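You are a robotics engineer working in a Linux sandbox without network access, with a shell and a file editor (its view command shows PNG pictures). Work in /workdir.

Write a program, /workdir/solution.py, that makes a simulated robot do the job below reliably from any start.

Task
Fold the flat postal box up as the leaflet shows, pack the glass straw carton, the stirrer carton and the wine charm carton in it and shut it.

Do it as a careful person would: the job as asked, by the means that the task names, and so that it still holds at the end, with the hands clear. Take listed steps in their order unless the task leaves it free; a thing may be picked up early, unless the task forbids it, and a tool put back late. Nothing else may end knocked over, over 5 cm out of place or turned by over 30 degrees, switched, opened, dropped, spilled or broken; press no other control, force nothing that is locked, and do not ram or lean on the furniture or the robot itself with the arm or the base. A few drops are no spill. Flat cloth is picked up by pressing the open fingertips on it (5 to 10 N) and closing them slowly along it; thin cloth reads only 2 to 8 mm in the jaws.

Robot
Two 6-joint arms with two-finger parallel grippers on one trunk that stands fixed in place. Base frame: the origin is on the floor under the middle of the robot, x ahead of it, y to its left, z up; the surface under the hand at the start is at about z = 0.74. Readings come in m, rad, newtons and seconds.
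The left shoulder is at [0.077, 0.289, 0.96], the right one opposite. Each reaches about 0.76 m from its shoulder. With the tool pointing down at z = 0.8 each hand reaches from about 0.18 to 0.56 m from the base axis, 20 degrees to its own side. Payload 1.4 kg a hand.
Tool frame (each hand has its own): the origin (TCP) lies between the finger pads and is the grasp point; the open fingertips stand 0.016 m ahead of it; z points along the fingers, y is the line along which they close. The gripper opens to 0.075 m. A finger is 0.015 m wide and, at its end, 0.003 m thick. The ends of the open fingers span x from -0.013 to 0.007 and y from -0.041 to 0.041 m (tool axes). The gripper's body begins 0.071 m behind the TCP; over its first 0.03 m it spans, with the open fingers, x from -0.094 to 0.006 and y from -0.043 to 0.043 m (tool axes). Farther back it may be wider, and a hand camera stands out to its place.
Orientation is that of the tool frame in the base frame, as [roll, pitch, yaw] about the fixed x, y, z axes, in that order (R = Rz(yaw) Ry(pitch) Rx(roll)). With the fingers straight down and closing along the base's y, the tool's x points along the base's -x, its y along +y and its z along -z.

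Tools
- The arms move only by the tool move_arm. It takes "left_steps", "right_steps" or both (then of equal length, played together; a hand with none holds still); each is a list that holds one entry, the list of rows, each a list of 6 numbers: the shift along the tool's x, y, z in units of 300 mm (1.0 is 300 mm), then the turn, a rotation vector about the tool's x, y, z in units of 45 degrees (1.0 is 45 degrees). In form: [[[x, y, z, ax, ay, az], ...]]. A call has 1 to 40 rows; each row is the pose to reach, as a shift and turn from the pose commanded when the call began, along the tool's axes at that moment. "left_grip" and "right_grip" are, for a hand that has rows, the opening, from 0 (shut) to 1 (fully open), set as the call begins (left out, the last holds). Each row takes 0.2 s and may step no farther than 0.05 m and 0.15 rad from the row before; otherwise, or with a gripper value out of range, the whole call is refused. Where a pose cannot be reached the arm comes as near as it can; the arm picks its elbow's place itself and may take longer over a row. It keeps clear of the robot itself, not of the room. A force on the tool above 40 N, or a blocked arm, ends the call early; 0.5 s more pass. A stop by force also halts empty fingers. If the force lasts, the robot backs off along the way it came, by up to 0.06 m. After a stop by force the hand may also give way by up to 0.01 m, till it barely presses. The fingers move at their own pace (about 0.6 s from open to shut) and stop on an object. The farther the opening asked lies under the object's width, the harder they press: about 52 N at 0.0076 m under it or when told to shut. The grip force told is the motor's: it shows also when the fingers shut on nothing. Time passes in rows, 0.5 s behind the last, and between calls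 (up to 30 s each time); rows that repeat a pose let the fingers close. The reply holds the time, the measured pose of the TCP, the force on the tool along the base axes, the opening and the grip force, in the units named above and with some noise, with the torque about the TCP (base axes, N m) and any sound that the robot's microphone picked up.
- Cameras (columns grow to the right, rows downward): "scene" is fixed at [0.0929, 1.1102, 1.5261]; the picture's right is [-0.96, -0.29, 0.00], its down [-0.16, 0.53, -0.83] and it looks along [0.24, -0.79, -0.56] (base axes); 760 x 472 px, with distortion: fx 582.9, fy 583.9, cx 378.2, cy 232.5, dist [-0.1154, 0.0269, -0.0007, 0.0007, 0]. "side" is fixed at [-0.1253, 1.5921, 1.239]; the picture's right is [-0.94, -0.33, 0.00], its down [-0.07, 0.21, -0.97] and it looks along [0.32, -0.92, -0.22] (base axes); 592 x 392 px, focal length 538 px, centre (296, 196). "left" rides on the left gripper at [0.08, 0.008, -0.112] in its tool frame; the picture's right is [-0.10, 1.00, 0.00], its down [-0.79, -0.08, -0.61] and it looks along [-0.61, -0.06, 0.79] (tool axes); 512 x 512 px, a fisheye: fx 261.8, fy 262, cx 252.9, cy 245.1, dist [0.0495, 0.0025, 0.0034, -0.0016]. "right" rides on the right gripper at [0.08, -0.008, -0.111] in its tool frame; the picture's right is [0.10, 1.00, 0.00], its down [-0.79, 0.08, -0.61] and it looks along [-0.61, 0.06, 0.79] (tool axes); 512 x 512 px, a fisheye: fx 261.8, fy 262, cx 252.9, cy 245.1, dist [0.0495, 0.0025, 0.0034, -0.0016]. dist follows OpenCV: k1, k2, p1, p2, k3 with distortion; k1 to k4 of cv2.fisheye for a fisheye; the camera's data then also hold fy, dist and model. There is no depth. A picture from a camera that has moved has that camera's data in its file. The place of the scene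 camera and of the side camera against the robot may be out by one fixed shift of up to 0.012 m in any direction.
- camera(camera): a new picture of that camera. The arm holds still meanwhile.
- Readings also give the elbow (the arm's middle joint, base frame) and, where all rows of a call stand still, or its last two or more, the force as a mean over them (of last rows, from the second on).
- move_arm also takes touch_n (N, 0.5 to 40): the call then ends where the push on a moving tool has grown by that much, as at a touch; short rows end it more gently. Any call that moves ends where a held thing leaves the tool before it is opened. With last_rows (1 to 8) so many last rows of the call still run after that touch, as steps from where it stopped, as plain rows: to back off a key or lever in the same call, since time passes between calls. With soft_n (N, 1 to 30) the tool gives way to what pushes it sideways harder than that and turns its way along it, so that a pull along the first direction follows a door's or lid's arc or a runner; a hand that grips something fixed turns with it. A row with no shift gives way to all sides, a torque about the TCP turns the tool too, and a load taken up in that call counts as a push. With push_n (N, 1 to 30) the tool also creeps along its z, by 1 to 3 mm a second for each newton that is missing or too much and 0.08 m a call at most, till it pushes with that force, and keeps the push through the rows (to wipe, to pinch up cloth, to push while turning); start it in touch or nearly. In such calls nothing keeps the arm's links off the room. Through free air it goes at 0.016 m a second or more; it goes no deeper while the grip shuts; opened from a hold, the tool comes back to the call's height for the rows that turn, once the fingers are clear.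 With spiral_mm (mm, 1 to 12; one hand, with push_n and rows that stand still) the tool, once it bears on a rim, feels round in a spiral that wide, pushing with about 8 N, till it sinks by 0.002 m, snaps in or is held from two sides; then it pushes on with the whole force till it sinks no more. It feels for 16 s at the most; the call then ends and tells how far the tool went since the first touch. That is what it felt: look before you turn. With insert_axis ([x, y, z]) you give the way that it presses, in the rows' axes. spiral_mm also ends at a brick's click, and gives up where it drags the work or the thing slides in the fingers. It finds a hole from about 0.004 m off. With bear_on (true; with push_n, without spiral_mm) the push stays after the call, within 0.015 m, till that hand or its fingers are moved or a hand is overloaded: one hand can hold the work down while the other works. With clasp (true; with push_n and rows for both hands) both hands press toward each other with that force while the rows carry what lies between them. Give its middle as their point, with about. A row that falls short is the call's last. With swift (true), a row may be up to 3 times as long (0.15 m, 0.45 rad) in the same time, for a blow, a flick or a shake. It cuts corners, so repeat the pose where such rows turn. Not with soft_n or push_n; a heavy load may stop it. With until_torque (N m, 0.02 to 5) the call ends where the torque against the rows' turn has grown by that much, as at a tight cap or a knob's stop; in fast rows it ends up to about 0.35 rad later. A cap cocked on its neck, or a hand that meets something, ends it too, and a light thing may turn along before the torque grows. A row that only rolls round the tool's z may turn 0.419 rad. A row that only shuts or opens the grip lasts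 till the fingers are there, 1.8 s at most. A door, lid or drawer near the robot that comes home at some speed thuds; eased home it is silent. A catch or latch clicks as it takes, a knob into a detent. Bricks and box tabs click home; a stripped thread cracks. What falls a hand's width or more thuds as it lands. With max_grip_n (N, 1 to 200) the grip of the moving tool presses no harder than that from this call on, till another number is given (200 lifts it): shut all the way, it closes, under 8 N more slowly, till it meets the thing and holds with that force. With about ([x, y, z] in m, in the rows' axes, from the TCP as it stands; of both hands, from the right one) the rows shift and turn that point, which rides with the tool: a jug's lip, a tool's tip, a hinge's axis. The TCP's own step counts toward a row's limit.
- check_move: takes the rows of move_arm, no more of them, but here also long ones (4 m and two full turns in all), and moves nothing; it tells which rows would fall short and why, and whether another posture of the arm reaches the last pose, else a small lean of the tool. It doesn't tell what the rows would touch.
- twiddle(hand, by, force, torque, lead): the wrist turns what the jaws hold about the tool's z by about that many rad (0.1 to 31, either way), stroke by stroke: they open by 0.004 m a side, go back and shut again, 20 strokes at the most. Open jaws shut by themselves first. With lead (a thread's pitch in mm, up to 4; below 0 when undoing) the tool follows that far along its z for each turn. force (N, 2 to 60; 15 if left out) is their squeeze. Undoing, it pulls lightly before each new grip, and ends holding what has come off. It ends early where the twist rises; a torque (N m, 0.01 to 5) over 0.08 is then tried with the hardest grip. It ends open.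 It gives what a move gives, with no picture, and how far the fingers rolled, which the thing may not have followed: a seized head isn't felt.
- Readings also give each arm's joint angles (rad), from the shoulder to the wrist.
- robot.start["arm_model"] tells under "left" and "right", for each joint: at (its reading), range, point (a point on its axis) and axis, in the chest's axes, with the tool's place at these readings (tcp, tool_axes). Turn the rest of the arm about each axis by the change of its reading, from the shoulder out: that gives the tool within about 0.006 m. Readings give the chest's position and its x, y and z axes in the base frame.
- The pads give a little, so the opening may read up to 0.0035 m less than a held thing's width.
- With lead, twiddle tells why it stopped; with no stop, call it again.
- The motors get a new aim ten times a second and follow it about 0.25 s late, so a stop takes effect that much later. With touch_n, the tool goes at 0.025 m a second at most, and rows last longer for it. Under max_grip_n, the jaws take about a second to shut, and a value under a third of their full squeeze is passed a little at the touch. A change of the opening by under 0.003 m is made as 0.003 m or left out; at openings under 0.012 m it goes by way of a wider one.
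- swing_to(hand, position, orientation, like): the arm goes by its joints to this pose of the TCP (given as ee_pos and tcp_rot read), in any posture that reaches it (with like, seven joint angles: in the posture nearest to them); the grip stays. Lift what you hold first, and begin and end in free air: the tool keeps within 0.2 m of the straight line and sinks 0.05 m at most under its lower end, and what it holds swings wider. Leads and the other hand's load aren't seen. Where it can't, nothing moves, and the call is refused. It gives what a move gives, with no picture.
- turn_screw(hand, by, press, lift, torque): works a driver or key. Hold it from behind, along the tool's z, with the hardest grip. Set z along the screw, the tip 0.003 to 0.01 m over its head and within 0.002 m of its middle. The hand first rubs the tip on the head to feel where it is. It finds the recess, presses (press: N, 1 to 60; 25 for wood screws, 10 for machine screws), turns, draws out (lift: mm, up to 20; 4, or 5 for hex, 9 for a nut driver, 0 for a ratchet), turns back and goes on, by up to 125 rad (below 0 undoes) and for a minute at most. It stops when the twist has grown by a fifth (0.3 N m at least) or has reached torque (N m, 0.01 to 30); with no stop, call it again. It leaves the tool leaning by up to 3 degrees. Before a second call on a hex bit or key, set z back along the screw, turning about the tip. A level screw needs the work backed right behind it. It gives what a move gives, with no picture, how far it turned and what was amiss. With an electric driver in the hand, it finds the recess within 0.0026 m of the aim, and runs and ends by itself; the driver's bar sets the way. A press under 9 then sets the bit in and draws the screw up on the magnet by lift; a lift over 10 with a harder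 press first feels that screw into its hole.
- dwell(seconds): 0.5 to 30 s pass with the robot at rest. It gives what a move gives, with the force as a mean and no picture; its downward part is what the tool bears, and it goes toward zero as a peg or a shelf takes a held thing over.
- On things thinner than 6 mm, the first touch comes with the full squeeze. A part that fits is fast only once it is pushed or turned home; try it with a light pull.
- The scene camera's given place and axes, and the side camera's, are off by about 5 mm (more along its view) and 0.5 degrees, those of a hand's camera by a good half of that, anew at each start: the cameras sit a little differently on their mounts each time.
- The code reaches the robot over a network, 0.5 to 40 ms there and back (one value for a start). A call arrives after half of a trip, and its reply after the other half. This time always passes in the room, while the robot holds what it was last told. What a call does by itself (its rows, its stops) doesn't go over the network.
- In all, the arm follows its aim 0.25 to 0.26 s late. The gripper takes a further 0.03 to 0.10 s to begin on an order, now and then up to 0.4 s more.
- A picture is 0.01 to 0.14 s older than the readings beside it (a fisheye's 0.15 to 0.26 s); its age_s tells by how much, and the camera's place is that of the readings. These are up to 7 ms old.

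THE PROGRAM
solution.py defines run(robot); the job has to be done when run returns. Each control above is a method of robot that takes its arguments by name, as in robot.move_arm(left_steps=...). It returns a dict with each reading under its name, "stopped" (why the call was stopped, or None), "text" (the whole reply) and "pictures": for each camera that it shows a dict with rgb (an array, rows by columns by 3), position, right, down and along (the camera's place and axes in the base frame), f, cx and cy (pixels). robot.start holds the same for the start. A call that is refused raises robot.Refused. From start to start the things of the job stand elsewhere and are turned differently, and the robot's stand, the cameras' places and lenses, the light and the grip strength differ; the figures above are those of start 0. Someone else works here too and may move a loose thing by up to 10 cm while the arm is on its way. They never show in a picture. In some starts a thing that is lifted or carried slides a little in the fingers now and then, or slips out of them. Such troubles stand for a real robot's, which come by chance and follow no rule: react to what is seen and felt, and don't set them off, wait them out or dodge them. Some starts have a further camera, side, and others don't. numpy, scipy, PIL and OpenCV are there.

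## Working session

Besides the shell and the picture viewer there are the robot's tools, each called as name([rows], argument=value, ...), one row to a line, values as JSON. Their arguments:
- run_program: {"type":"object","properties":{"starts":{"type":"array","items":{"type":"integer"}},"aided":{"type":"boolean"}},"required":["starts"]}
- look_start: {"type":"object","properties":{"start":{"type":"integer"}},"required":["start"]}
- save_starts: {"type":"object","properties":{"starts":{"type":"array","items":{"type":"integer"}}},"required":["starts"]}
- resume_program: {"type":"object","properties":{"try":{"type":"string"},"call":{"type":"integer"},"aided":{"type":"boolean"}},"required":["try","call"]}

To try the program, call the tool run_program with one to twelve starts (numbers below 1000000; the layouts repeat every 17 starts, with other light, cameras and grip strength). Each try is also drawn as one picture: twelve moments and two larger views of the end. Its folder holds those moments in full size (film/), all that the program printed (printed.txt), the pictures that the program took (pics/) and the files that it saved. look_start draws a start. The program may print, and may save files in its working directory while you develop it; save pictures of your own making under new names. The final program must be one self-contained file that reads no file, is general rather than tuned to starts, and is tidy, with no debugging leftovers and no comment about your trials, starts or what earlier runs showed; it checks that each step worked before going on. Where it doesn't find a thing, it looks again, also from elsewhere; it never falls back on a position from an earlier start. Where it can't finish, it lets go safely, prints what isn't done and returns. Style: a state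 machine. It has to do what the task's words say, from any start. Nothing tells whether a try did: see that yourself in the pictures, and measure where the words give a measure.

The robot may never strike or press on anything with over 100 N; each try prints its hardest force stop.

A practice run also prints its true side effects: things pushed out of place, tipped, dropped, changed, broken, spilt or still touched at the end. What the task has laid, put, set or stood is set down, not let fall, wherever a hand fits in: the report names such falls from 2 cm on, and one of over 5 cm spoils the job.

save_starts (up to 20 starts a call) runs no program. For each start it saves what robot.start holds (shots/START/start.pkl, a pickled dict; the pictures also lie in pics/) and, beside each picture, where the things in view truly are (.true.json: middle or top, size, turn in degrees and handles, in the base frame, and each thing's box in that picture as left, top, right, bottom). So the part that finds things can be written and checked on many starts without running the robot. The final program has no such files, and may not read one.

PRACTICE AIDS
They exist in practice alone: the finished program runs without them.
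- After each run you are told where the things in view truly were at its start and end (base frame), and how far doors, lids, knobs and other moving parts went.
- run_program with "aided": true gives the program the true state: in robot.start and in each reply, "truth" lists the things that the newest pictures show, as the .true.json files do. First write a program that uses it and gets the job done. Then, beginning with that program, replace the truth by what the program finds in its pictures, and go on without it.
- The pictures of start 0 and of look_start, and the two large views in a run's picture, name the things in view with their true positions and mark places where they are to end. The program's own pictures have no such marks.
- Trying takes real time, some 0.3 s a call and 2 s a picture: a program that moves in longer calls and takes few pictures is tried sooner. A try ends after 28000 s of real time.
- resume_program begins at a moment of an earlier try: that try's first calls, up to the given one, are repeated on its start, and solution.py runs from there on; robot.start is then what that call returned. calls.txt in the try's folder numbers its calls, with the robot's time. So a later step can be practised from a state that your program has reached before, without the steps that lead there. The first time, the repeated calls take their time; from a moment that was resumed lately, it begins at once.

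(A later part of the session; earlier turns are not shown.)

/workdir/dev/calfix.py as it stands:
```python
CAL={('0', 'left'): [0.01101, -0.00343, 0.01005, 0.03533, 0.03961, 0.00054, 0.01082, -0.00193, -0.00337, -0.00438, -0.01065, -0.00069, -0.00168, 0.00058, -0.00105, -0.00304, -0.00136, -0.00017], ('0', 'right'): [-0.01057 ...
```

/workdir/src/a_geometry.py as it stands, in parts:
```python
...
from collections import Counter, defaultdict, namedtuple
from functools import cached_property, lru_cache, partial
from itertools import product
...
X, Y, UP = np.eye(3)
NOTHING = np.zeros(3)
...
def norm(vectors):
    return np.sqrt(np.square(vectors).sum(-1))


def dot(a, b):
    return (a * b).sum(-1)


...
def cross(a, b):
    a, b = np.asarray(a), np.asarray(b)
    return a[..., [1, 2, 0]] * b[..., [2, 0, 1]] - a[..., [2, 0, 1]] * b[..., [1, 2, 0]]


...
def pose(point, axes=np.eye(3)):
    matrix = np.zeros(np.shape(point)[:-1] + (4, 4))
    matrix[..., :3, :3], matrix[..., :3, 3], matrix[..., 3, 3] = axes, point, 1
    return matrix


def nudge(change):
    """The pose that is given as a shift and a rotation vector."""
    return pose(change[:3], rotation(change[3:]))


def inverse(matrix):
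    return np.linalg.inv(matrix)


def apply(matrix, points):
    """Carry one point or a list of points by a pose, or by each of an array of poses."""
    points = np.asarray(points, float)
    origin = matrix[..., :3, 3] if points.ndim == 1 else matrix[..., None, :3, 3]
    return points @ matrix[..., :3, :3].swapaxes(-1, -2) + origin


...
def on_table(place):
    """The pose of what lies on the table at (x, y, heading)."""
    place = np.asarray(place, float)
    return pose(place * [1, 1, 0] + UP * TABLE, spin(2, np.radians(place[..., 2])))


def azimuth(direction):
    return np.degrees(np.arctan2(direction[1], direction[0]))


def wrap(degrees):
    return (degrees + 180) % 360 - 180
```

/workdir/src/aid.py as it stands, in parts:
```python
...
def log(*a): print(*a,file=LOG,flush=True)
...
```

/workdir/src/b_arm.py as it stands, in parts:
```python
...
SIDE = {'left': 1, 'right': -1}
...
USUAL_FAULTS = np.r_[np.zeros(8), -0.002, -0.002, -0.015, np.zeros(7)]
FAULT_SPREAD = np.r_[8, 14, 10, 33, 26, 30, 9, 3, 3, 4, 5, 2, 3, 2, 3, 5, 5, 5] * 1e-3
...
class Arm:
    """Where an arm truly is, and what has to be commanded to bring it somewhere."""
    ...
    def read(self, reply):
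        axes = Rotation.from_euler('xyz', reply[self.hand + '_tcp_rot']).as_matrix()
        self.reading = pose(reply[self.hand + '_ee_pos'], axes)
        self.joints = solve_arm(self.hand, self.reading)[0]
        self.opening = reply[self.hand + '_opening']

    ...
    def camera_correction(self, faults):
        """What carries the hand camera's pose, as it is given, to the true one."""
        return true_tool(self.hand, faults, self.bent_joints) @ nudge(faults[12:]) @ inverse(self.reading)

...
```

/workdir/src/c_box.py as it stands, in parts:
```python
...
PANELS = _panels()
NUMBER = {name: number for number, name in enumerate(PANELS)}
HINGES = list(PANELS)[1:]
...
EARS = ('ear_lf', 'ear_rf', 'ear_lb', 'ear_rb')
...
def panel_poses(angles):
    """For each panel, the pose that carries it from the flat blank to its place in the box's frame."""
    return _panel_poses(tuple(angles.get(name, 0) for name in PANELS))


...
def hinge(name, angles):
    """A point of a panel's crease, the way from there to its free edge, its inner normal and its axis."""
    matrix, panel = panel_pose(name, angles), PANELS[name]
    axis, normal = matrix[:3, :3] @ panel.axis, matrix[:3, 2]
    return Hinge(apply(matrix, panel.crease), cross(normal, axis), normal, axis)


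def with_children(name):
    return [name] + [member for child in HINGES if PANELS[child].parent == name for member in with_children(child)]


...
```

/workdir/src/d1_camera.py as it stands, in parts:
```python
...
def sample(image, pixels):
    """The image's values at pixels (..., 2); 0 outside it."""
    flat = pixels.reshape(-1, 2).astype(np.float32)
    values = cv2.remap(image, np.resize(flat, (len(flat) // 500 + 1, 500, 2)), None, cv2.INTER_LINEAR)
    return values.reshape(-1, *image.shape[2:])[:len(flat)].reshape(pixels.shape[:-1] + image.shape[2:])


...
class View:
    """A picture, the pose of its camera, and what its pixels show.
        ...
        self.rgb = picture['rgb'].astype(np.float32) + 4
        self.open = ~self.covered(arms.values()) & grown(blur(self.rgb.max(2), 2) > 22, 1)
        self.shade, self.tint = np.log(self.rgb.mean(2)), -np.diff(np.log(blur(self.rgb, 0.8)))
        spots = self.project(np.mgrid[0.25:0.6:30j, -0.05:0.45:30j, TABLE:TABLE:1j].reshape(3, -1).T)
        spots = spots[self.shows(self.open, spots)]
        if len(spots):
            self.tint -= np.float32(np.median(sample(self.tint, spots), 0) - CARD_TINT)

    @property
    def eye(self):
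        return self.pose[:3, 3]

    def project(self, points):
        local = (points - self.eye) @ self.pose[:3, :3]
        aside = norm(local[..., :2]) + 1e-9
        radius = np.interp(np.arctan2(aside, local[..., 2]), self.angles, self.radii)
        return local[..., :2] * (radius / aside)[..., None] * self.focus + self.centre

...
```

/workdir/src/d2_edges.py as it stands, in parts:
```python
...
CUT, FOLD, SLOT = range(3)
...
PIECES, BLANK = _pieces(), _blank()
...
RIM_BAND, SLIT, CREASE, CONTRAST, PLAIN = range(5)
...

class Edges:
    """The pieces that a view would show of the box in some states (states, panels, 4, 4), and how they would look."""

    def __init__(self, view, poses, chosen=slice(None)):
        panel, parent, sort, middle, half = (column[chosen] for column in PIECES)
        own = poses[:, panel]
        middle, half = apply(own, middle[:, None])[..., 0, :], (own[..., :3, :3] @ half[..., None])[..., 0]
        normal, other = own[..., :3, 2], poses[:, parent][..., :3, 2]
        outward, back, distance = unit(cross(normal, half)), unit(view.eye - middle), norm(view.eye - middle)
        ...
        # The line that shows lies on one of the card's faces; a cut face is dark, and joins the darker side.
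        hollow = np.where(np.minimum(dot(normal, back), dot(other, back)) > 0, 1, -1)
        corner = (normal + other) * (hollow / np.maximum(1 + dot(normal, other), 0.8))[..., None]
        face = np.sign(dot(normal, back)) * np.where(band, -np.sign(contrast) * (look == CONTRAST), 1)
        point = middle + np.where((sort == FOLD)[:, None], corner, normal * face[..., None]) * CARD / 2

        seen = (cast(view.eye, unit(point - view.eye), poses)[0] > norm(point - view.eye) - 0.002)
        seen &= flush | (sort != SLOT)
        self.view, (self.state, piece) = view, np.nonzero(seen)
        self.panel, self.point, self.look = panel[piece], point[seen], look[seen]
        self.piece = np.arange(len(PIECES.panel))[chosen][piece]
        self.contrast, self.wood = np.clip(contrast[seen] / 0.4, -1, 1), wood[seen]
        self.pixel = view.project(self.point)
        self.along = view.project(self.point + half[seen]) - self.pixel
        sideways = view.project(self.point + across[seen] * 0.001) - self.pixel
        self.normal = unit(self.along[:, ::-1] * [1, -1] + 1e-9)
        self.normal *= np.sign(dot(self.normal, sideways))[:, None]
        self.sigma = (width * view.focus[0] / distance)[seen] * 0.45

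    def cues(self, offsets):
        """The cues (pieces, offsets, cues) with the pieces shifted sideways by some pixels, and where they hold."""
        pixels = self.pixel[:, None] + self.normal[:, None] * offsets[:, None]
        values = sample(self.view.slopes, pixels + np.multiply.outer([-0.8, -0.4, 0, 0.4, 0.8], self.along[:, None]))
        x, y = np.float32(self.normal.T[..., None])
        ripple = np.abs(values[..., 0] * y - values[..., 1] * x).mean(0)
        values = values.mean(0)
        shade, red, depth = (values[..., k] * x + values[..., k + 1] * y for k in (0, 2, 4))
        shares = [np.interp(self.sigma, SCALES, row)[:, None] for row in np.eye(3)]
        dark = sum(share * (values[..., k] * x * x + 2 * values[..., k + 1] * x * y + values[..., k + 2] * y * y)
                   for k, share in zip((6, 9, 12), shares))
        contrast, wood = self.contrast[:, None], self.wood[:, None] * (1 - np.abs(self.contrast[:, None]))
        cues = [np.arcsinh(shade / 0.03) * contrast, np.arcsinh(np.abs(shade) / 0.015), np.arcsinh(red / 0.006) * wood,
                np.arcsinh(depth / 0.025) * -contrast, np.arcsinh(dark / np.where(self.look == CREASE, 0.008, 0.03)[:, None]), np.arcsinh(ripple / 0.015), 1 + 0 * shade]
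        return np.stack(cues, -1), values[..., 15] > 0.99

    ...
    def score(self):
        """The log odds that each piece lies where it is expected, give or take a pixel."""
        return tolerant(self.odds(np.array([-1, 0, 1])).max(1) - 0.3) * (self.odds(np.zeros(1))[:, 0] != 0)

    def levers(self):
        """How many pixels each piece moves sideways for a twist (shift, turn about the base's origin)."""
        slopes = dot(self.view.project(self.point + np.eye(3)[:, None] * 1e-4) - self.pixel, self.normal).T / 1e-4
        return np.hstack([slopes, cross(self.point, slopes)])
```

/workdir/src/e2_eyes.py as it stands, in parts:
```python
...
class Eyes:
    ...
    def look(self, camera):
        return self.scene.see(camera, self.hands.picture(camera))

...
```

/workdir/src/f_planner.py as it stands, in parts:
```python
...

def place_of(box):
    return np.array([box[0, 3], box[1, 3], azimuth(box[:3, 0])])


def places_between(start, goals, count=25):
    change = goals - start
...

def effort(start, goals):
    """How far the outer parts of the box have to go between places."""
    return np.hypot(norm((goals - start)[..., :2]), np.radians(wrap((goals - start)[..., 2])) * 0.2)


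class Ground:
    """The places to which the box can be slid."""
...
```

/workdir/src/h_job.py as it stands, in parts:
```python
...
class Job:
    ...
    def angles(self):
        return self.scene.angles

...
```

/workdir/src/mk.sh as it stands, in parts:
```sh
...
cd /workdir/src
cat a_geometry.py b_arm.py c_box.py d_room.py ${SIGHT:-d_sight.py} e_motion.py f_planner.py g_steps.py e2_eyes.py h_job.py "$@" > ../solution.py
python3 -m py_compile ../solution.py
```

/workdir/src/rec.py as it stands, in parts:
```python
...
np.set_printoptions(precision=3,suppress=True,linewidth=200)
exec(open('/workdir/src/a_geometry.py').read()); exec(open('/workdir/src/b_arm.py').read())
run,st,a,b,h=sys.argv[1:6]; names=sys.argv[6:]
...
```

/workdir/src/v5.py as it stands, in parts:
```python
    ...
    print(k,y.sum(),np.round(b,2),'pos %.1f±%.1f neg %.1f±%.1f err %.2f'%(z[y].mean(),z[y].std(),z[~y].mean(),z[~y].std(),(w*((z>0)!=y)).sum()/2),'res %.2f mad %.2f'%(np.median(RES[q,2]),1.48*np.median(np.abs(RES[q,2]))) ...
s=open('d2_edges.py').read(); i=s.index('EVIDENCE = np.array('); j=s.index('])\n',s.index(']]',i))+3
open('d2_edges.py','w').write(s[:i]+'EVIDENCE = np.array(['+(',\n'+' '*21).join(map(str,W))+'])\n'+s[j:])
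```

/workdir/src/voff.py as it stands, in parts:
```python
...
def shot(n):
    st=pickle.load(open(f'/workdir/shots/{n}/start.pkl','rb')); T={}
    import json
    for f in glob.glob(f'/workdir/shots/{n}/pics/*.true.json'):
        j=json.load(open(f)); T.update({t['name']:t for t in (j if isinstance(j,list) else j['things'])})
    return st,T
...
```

View /workdir/v/a.png

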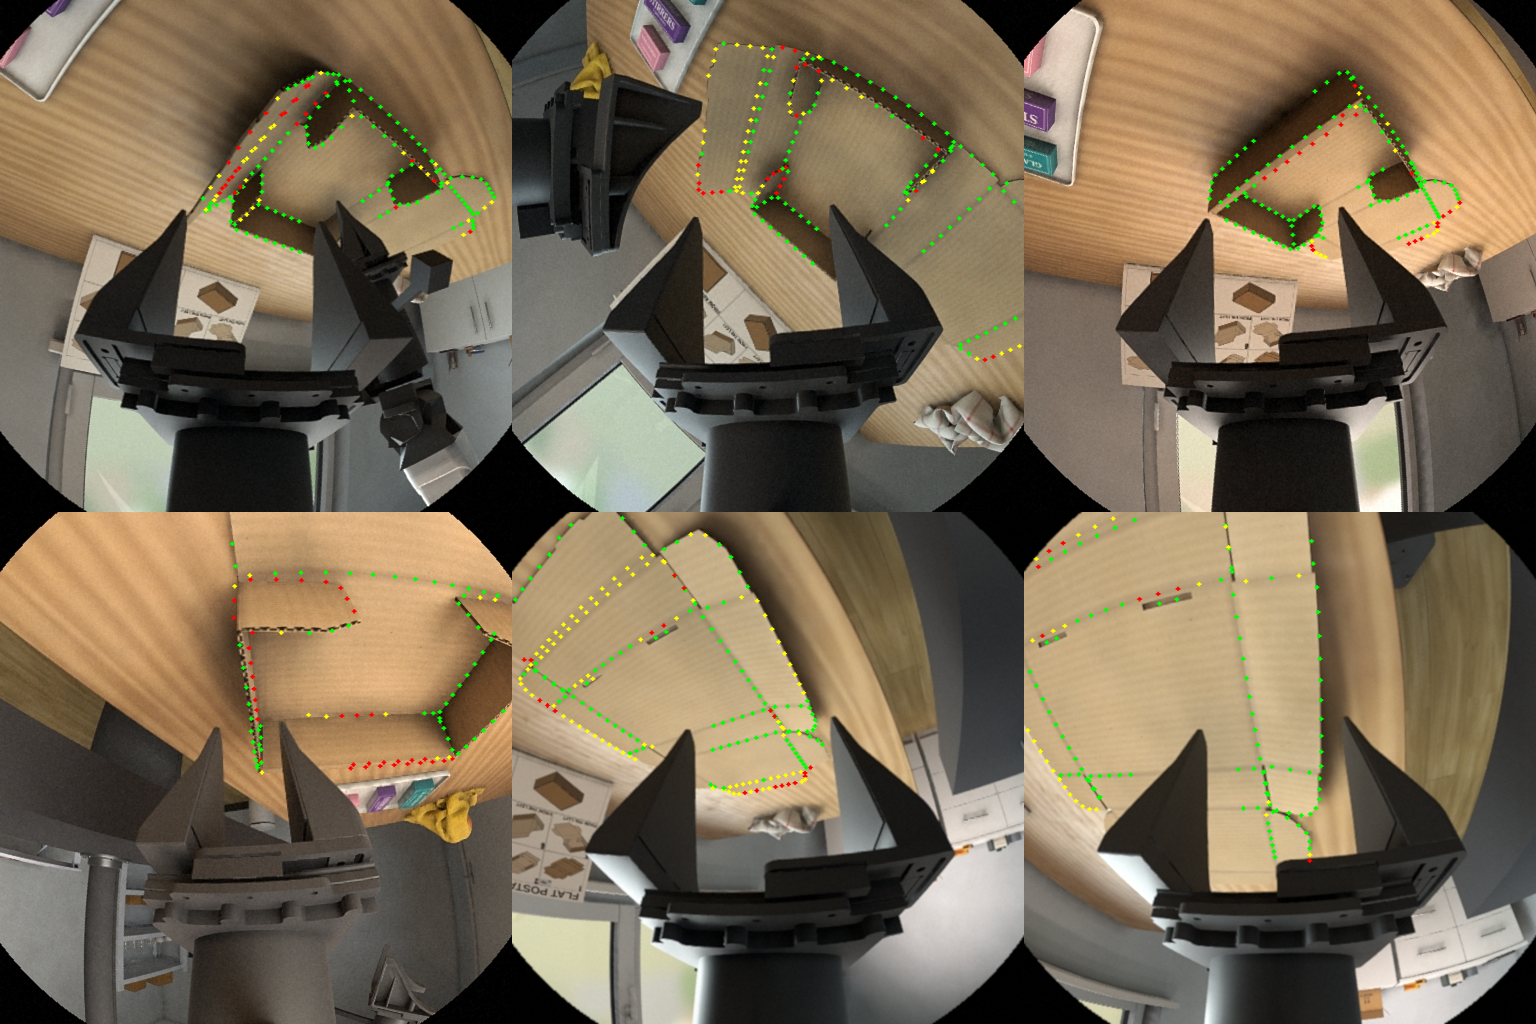

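```bash
cd /workdir/src; cat > d3_tracker.py <<'E'


# ======================================================================== tracking the box
# One state holds the box's place, its angles, the faults of both arms, and a picture's own error of pose.

PLACE, ANGLES, WOBBLE = slice(0, 3), slice(3, 17), slice(53, 59)
FAULTS = {'left': slice(17, 35), 'right': slice(35, 53)}
ANGLE = {name: 3 + number for number, name in enumerate(HINGES)}
CARRIES = np.array([[name in with_children(parent) for parent in ['floor'] * 3 + HINGES] for name in PANELS])
RANGES = {'top': (-4, 190, 2), 'back': (-2, 96, 1), 'lid': (-12, 100, 1), 'flap': (-4, 112, 2),
          **dict.fromkeys(EARS, (-60, 135, 2))}
HAND_WOBBLE, FIXED_WOBBLE = np.repeat([0.0005, 0.002], 3), np.repeat([0.009, 0.009], 3)
DRIFT = np.r_[[0.4] * 3, [1] * 3, [0.4] * 3, np.zeros(9)] * 1e-3
ROUGHLY = (0.022, 0.022, 6)
FAIR_QUALITY = 0.3

Match = namedtuple('Match', 'view pose belief odds')


class Belief(namedtuple('Belief', 'state covariance')):
    def loosened(self, index, spread):
        extra = np.zeros(len(self.state))
        extra[index] = np.square(spread)
        return Belief(self.state, self.covariance + np.diag(extra))

    def reset(self, index, value, spread):
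        state, covariance = self.state.copy(), self.covariance.copy()
        state[index], covariance[index], covariance[:, index] = value, 0, 0
        return Belief(state, covariance).loosened(index, spread)


def angles_in(state):
    return dict(zip(HINGES, state[ANGLES]))


def poses_in(state):
    return on_table(state[PLACE]) @ panel_poses(angles_in(state))


def bent(name, angle):
    """The angles for a hinge. The narrow top of the front wall cannot be seen apart from the inner wall."""
    top = min(0.7 * angle, 82)
    return {'top': top, 'inner': angle - top} if name == 'top' else {name: angle}


def peaks(offsets, odds, window):
    """For each piece, the offset and height of its best peak within about that window."""
    rows = np.arange(len(odds))
    best = (odds - 0.5 * (offsets / window) ** 2)[:, 1:-1].argmax(1) + 1
    for _ in range(3):
        best = np.clip(best + np.argmax([odds[rows, best + k] - 1e-6 * k * k for k in (-1, 0, 1)], 0) - 1,
                       1, len(offsets) - 2)
    before, top, after = (odds[rows, best + k] for k in (-1, 0, 1))
    return offsets[best] + np.clip((before - after) / np.minimum(before - 2 * top + after, -1e-6) / 2, -1, 1), top


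def support(*matches):
    return sum(match.odds.sum() for match in matches)


def quality(*matches):
    """The mean log odds of the pieces that were in view, drawn toward 0 where these are few."""
    return support(*matches) / (sum(np.count_nonzero(match.odds) for match in matches) + 20)


class Tracker:
    """Fits the model of the box to the edges in pictures, and learns the arms' faults as it does so.

    `doubts` holds the expected angles of the hinges that have to be seen anew,
    and `views` what has been seen since the box was last handled.
    """

    def __init__(self, arms):
        self.arms, self.doubts, self.views = arms, {}, []
        spread = np.r_[np.ones(3), np.full(14, 0.15), FAULT_SPREAD, FAULT_SPREAD, np.ones(6)]
        self.belief = Belief(np.r_[np.zeros(17), USUAL_FAULTS, USUAL_FAULTS, np.zeros(6)], np.diag(spread ** 2))
        self.usual_quality = defaultdict(lambda: 2 * FAIR_QUALITY)
        self.random = np.random.default_rng(0)

    # ---- what the hands have done

    def put(self, place):
        self.belief, self.views = self.belief.reset(PLACE, place, [0.006, 0.006, 2]), []

    def assume(self, angles, spread=3):
        for name, angle in angles.items():
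            self.belief = self.belief.reset(ANGLE[name], angle, spread)

    def expect(self, angles):
        """The box has been handled, and these hinges should have come to rest at about these angles."""
        raised = [ANGLE[name] for name, angle in angles_in(self.belief.state).items() if abs(angle) > 3]
        self.belief, self.views = self.belief.loosened(PLACE, [0.004, 0.004, 1]).loosened(raised, 1.5), []
        self.doubts.update(angles)
        for name, angle in angles.items():
            self.assume(bent(name, angle))

    # ---- one view

    def camera_pose(self, view, state):
        arm = self.arms.get(view.name)
        correction = arm.camera_correction(state[FAULTS[view.name]]) if arm else np.eye(4)
        return correction @ view.given @ nudge(state[WOBBLE])

    def twists(self, view, state):
        """For each part of the state, how it moves the panels that it carries, or the world before the camera."""
        twists = np.zeros((len(state), 6))
        twists[0, :3], twists[1, :3] = X, Y
        for index, (panel, matrix) in enumerate(zip(PANELS.values(), poses_in(state)), 2):
            point, axis = (panel.crease, panel.axis) if panel.parent else (NOTHING, UP)
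            turn = np.radians(matrix[:3, :3] @ axis)
            twists[index] = np.r_[cross(apply(matrix, point), turn), turn]
        back = inverse(self.camera_pose(view, state))
        for index in np.r_[FAULTS.get(view.name, WOBBLE), WOBBLE]:
            change = self.camera_pose(view, state + np.eye(len(state))[index] * 1e-6) @ back
            twists[index] = -1e6 * change[[0, 1, 2, 2, 0, 1], [3, 3, 3, 1, 2, 0]]
        return twists

    def edges(self, view, state, twists):
        """The edges of all panels whose angle is not in doubt, and how they move with the state."""
        unsure = CARRIES[:, [ANGLE[name] for name in self.doubts]].any(1)
        edges = Edges(view.moved_to(self.camera_pose(view, state)), poses_in(state)[None], ~unsure[PIECES.panel])
        slopes = edges.levers() @ twists.T
        slopes[:, :ANGLES.stop] *= CARRIES[PIECES.panel[edges.piece]]
        return edges, slopes

    def climb(self, edges, slopes, reach):
        """Among steps of about 1 along each column of `slopes`, the one that brings the pieces on the most edges."""
        odds, rows = edges.odds(np.arange(-reach, reach + 1)), np.arange(len(slopes))
        mean, root = np.zeros(slopes.shape[1]), np.eye(slopes.shape[1])
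        for _ in range(5):
            steps = mean + self.random.standard_normal((500, len(mean))) @ root.T
            blurred = tolerant(odds, max(0.25 * np.median(norm(slopes @ root)), 0.8))
            columns = np.clip(np.rint(steps @ slopes.T).astype(int) + reach, 0, 2 * reach)
            best = steps[np.argsort(0.5 * dot(steps, steps) - 0.5 * blurred[rows, columns].sum(1))[:40]]
            mean, root = best[:12].mean(0), np.linalg.cholesky(0.8 * np.cov(best.T) + 0.08 * root @ root.T)
        return mean

    def match(self, view, belief):
        """The belief that comes of fitting a view, beside what was believed before."""
        state, covariance = belief.reset(WOBBLE, 0, HAND_WOBBLE if view.name in self.arms else FIXED_WOBBLE)
        root, twists, step = np.linalg.cholesky(covariance), self.twists(view, state), np.zeros(len(state))
        for share in (1, 0.35, 0.12):
            edges, slopes = self.edges(view, state + root @ step, twists)
            slopes = (slopes @ root * share) * (edges.odds(np.zeros(1)) != 0)
            spread = np.percentile(np.r_[norm(slopes), 0], 90)
            if spread < 1.5:
                break
            main = np.linalg.eigh(slopes.T @ slopes)[1][:, -8:]
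            step += main @ self.climb(edges, slopes @ main, int(min(3 * spread, 55)) + 2) * share
        offsets = np.arange(-6., 7)
        for window in (2.5, 1.5, 1.2):
            edges, slopes = self.edges(view, state + root @ step, twists)
            slopes, (found, heights) = slopes @ root, peaks(offsets, edges.odds(offsets), window)
            wanted = found + slopes @ step
            for _ in range(4):
                weights = np.clip(heights / 2, 0, 1) / (1 + ((wanted - slopes @ step) / window) ** 2) ** 2
                information = np.eye(len(root)) + slopes.T @ (slopes * weights[:, None])
                step = np.linalg.solve(information, slopes.T @ (weights * wanted))
        belief = Belief(state + root @ step, root @ np.linalg.solve(information, root.T))
        edges, _ = self.edges(view, belief.state, twists)
        return Match(view, edges.view.pose, belief, edges.score())

    def accept(self, match):
        self.belief, match.view.pose = match.belief, match.pose
        self.views.append(match.view)
        self.usual_quality[match.view.name] += 0.2 * (quality(match) - self.usual_quality[match.view.name])
        for hand, arm in self.arms.items():
            arm.faults = self.belief.state[FAULTS[hand]]

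    def follow(self, view):
        """Take in a hand's view; returns whether it shows the box about where it was thought to be."""
        belief = self.belief.loosened(FAULTS[view.name], DRIFT)
        match, shifted = self.match(view, belief), self.match(view, belief.loosened(PLACE, ROUGHLY))
        if support(shifted) > 1.15 * support(match) + 10:
            match, self.views = shifted, []
        if quality(match) < max(FAIR_QUALITY, 0.45 * self.usual_quality[view.name]):
            return False
        self.accept(match)
        return True

    # ---- several views

    def places_of_card(self, views, count):
        """The places at which the box would cover the most of what has the colour of card."""
        cells = np.argwhere(BLANK[::30, ::30] >= 0) * 30
        flat = np.c_[cells / 1000 - 0.35, np.zeros(len(cells))]
        card = apply(panel_poses(angles_in(self.belief.state))[BLANK[tuple(cells.T)]], flat[:, None])[:, 0]
        wood = np.mgrid[-0.3:0.4:0.025, -0.25:0.25:0.025, :1].reshape(3, -1).T
        wood = wood[np.abs(cdist(wood[:, :2], card[:, :2]).min(1) - 0.04) < 0.012]
        weights = np.r_[np.full(len(card), 1 / len(card)), np.full(len(wood), -1 / len(wood))]
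        places = np.mgrid[0.24:0.66:0.02, -0.2:0.5:0.02, -180:180:10].reshape(3, -1).T
        ratings = np.zeros(len(places))
        for view, some in product(views, np.array_split(np.arange(len(places)), 40)):
            pixels = view.project(apply(on_table(places[some]), np.vstack([card, wood])))
            ratings[some] += sample(view.cardness, pixels) @ weights
        for _ in range(count):
            place = places[ratings.argmax()]
            ratings[effort(place, places) < 0.042] = -np.inf
            yield place

    def search(self, views):
        """Look for the box all over the table, in views that were taken together; returns whether it was found."""
        def matches(belief):
            chain = [max((self.match(view, belief) for view in views), key=quality)]
            for view in views:
                if view is not chain[0].view:
                    chain.append(self.match(view, chain[-1].belief))
            return chain

        beliefs = [self.belief.reset(PLACE, place, ROUGHLY) for place in self.places_of_card(views, 14)]
        best = max(map(matches, [self.belief.loosened(PLACE, [0.003, 0.003, 1])] + beliefs), key=lambda c: support(*c))
        if quality(*best) < FAIR_QUALITY:
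            return False
        self.views = []
        for match in best:
            self.accept(match)
        return True

    def scan(self, name):
        """The likeliest angle of a hinge that is in doubt, and the chance that it lies within a few degrees."""
        carried, state = CARRIES[:, ANGLE[name]], self.belief.state
        loose = CARRIES[:, [ANGLE[other] for other in self.doubts if other != name and carried[NUMBER[other]]]].any(1)
        loose = loose[np.where(PIECES.sort == FOLD, PIECES.parent, PIECES.panel)]
        tried = np.arange(*RANGES.get(name, (-4, 135, 2)))
        poses = on_table(state[PLACE]) @ [panel_poses({**angles_in(state), **bent(name, angle)}) for angle in tried]
        odds = np.log(0.01 + np.exp(-0.5 * ((tried - self.doubts[name]) / 5) ** 2))
        for view in self.views:
            edges = Edges(view, poses, carried[PIECES.panel])
            scores = 0.6 * edges.score()
            own, others = (np.bincount(edges.state, scores * (loose[edges.piece] == kind), len(tried))
                           for kind in (False, True))
            odds += np.logaddexp(own + np.logaddexp(others, 0), -3)
        chances = np.exp(odds - odds.max())
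        near = np.abs(tried - tried[odds.argmax()]) < 5
        return np.average(tried[near], weights=chances[near]), chances[near].sum() / chances.sum()

    def resolve(self, least_chance):
        """Settle the doubts of which the views make sure enough, from the floor outward."""
        for name in HINGES:
            if name in self.doubts and PANELS[name].parent not in self.doubts:
                angle, chance = self.scan(name)
                if chance >= least_chance:
                    self.assume(bent(name, angle), 2)
                    del self.doubts[name]
E
python3 - <<'E'
import re
s=open('d2_edges.py').read()
s=s.replace('''class Edges:''','''def tolerant(odds, sigma=0):
    """Log odds that allow for a piece being hidden by something unforeseen, or lying some pixels aside."""
    ratios = np.exp(np.minimum(odds, 3.5))
    return np.log(0.15 + 0.85 * (ndimage.gaussian_filter1d(ratios, sigma) if sigma else ratios))


class Edges:''').replace('''        self.view, (self.state, piece) = view, np.nonzero(seen)
        self.panel, self.point, self.look = panel[piece], point[seen], look[seen]
        self.piece = np.arange(len(PIECES.panel))[chosen][piece]
''','''        self.view, (self.state, number) = view, np.nonzero(seen)
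        self.piece, self.point, self.look = np.arange(len(PIECES.panel))[chosen][number], point[seen], look[seen]
''').replace('''        cues = [np.arcsinh(shade / 0.03) * contrast, np.arcsinh(np.abs(shade) / 0.015), np.arcsinh(red / 0.006) * wood,
                np.arcsinh(depth / 0.025) * -contrast, np.arcsinh(dark / np.where(self.look == CREASE, 0.008, 0.03)[:, None]), np.arcsinh(ripple / 0.015), 1 + 0 * shade]
''','''        dark /= np.where(self.look == CREASE, 0.008, 0.03)[:, None]
        cues = [np.arcsinh(shade / 0.03) * contrast, np.arcsinh(np.abs(shade) / 0.015), np.arcsinh(red / 0.006) * wood,
                np.arcsinh(depth / 0.025) * -contrast, np.arcsinh(dark), np.arcsinh(ripple / 0.015), 1 + 0 * shade]
''').replace('''        return tolerant(self.odds(np.array([-1, 0, 1])).max(1) - 0.3) * (self.odds(np.zeros(1))[:, 0] != 0)''','''        odds = self.odds(np.array([-1, 0, 1]))
        return tolerant(odds.max(1) - 0.3) * (odds[:, 1] != 0)''')
open('d2_edges.py','w').write('\n\n'+s)
s=open('d1_camera.py').read()
s=s.replace('''    @property
    def eye(self):''','''    def moved_to(self, camera_pose):
        """The same picture, as if it had been taken from there."""
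        view = copy(self)
        view.pose, view.slopes = camera_pose, self.slopes
        return view

    @property
    def eye(self):''')
open('d1_camera.py','w').write(s)
s=open('a_geometry.py').read()
s=s.replace("from functools","from copy import copy\nfrom functools").replace('''def wrap(degrees):
    return (degrees + 180) % 360 - 180
''','''def wrap(degrees):
    return (degrees + 180) % 360 - 180


def place_of(matrix):
    return np.array([matrix[0, 3], matrix[1, 3], azimuth(matrix[:3, 0])])


def effort(start, goals):
    """How far the outer parts of the box have to go between places."""
    return np.hypot(norm((goals - start)[..., :2]), np.radians(wrap((goals - start)[..., 2])) * 0.2)
''')
open('a_geometry.py','w').write(s)
s=open('f_planner.py').read()
s=s.replace('''def place_of(box):
    return np.array([box[0, 3], box[1, 3], azimuth(box[:3, 0])])


''','').replace('''def effort(start, goals):
    """How far the outer parts of the box have to go between places."""
    return np.hypot(norm((goals - start)[..., :2]), np.radians(wrap((goals - start)[..., 2])) * 0.2)


''','')
open('f_planner.py','w').write(s)
E
cat > v14.py <<'E'
exec(open('/workdir/src/voff.py').read())
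import matplotlib; matplotlib.use('Agg')
E
python3 -c "import matplotlib" ; cat > v14.py <<'E'
exec(open('/workdir/src/voff.py').read())
im=np.full((800,800,3),255,np.uint8); P=lambda t:np.int32(np.c_[400+t[:,0]*250,400-t[:,1]*250].clip(0,799))
cv2.line(im,(400,0),(400,799),(0,0,0)); cv2.line(im,(0,400),(799,400),(0,0,0)); L=[]
for n in list(range(17))+list(range(100,120)):
    st,tr=shot(n); arms={h:Arm(h,st) for h in SIDE}
    for c in ('left','right','scene'):
        v=View(c,st['pictures'][c],arms); t=v.tint[v.open&(v.shade>3.2)]; t=t[np.random.randint(len(t),size=6000)]; p=P(t); im[p[:,1],p[:,0]]=(150,150,150)
        col=np.uint8(np.clip(v.rgb-4,0,255))[...,::-1]; far=(v.tint[...,0]<-0.35)|(v.tint[...,1]<-0.2)|(v.tint[...,0]-v.tint[...,1]>0.25); far&=v.open&(v.shade>3.2)
        k=np.random.permutation(np.argwhere(far))[:1500]; L.append((P(v.tint[tuple(k.T)]),col[tuple(k.T)]))
for p,c in L: im[p[:,1],p[:,0]]=c
cv2.imwrite('/workdir/v/a.png',im)
E
python3 v14.py
```

```text
Traceback (most recent call last):
  File "<string>", line 1, in <module>
    import matplotlib
ModuleNotFoundError: No module named 'matplotlib'
```

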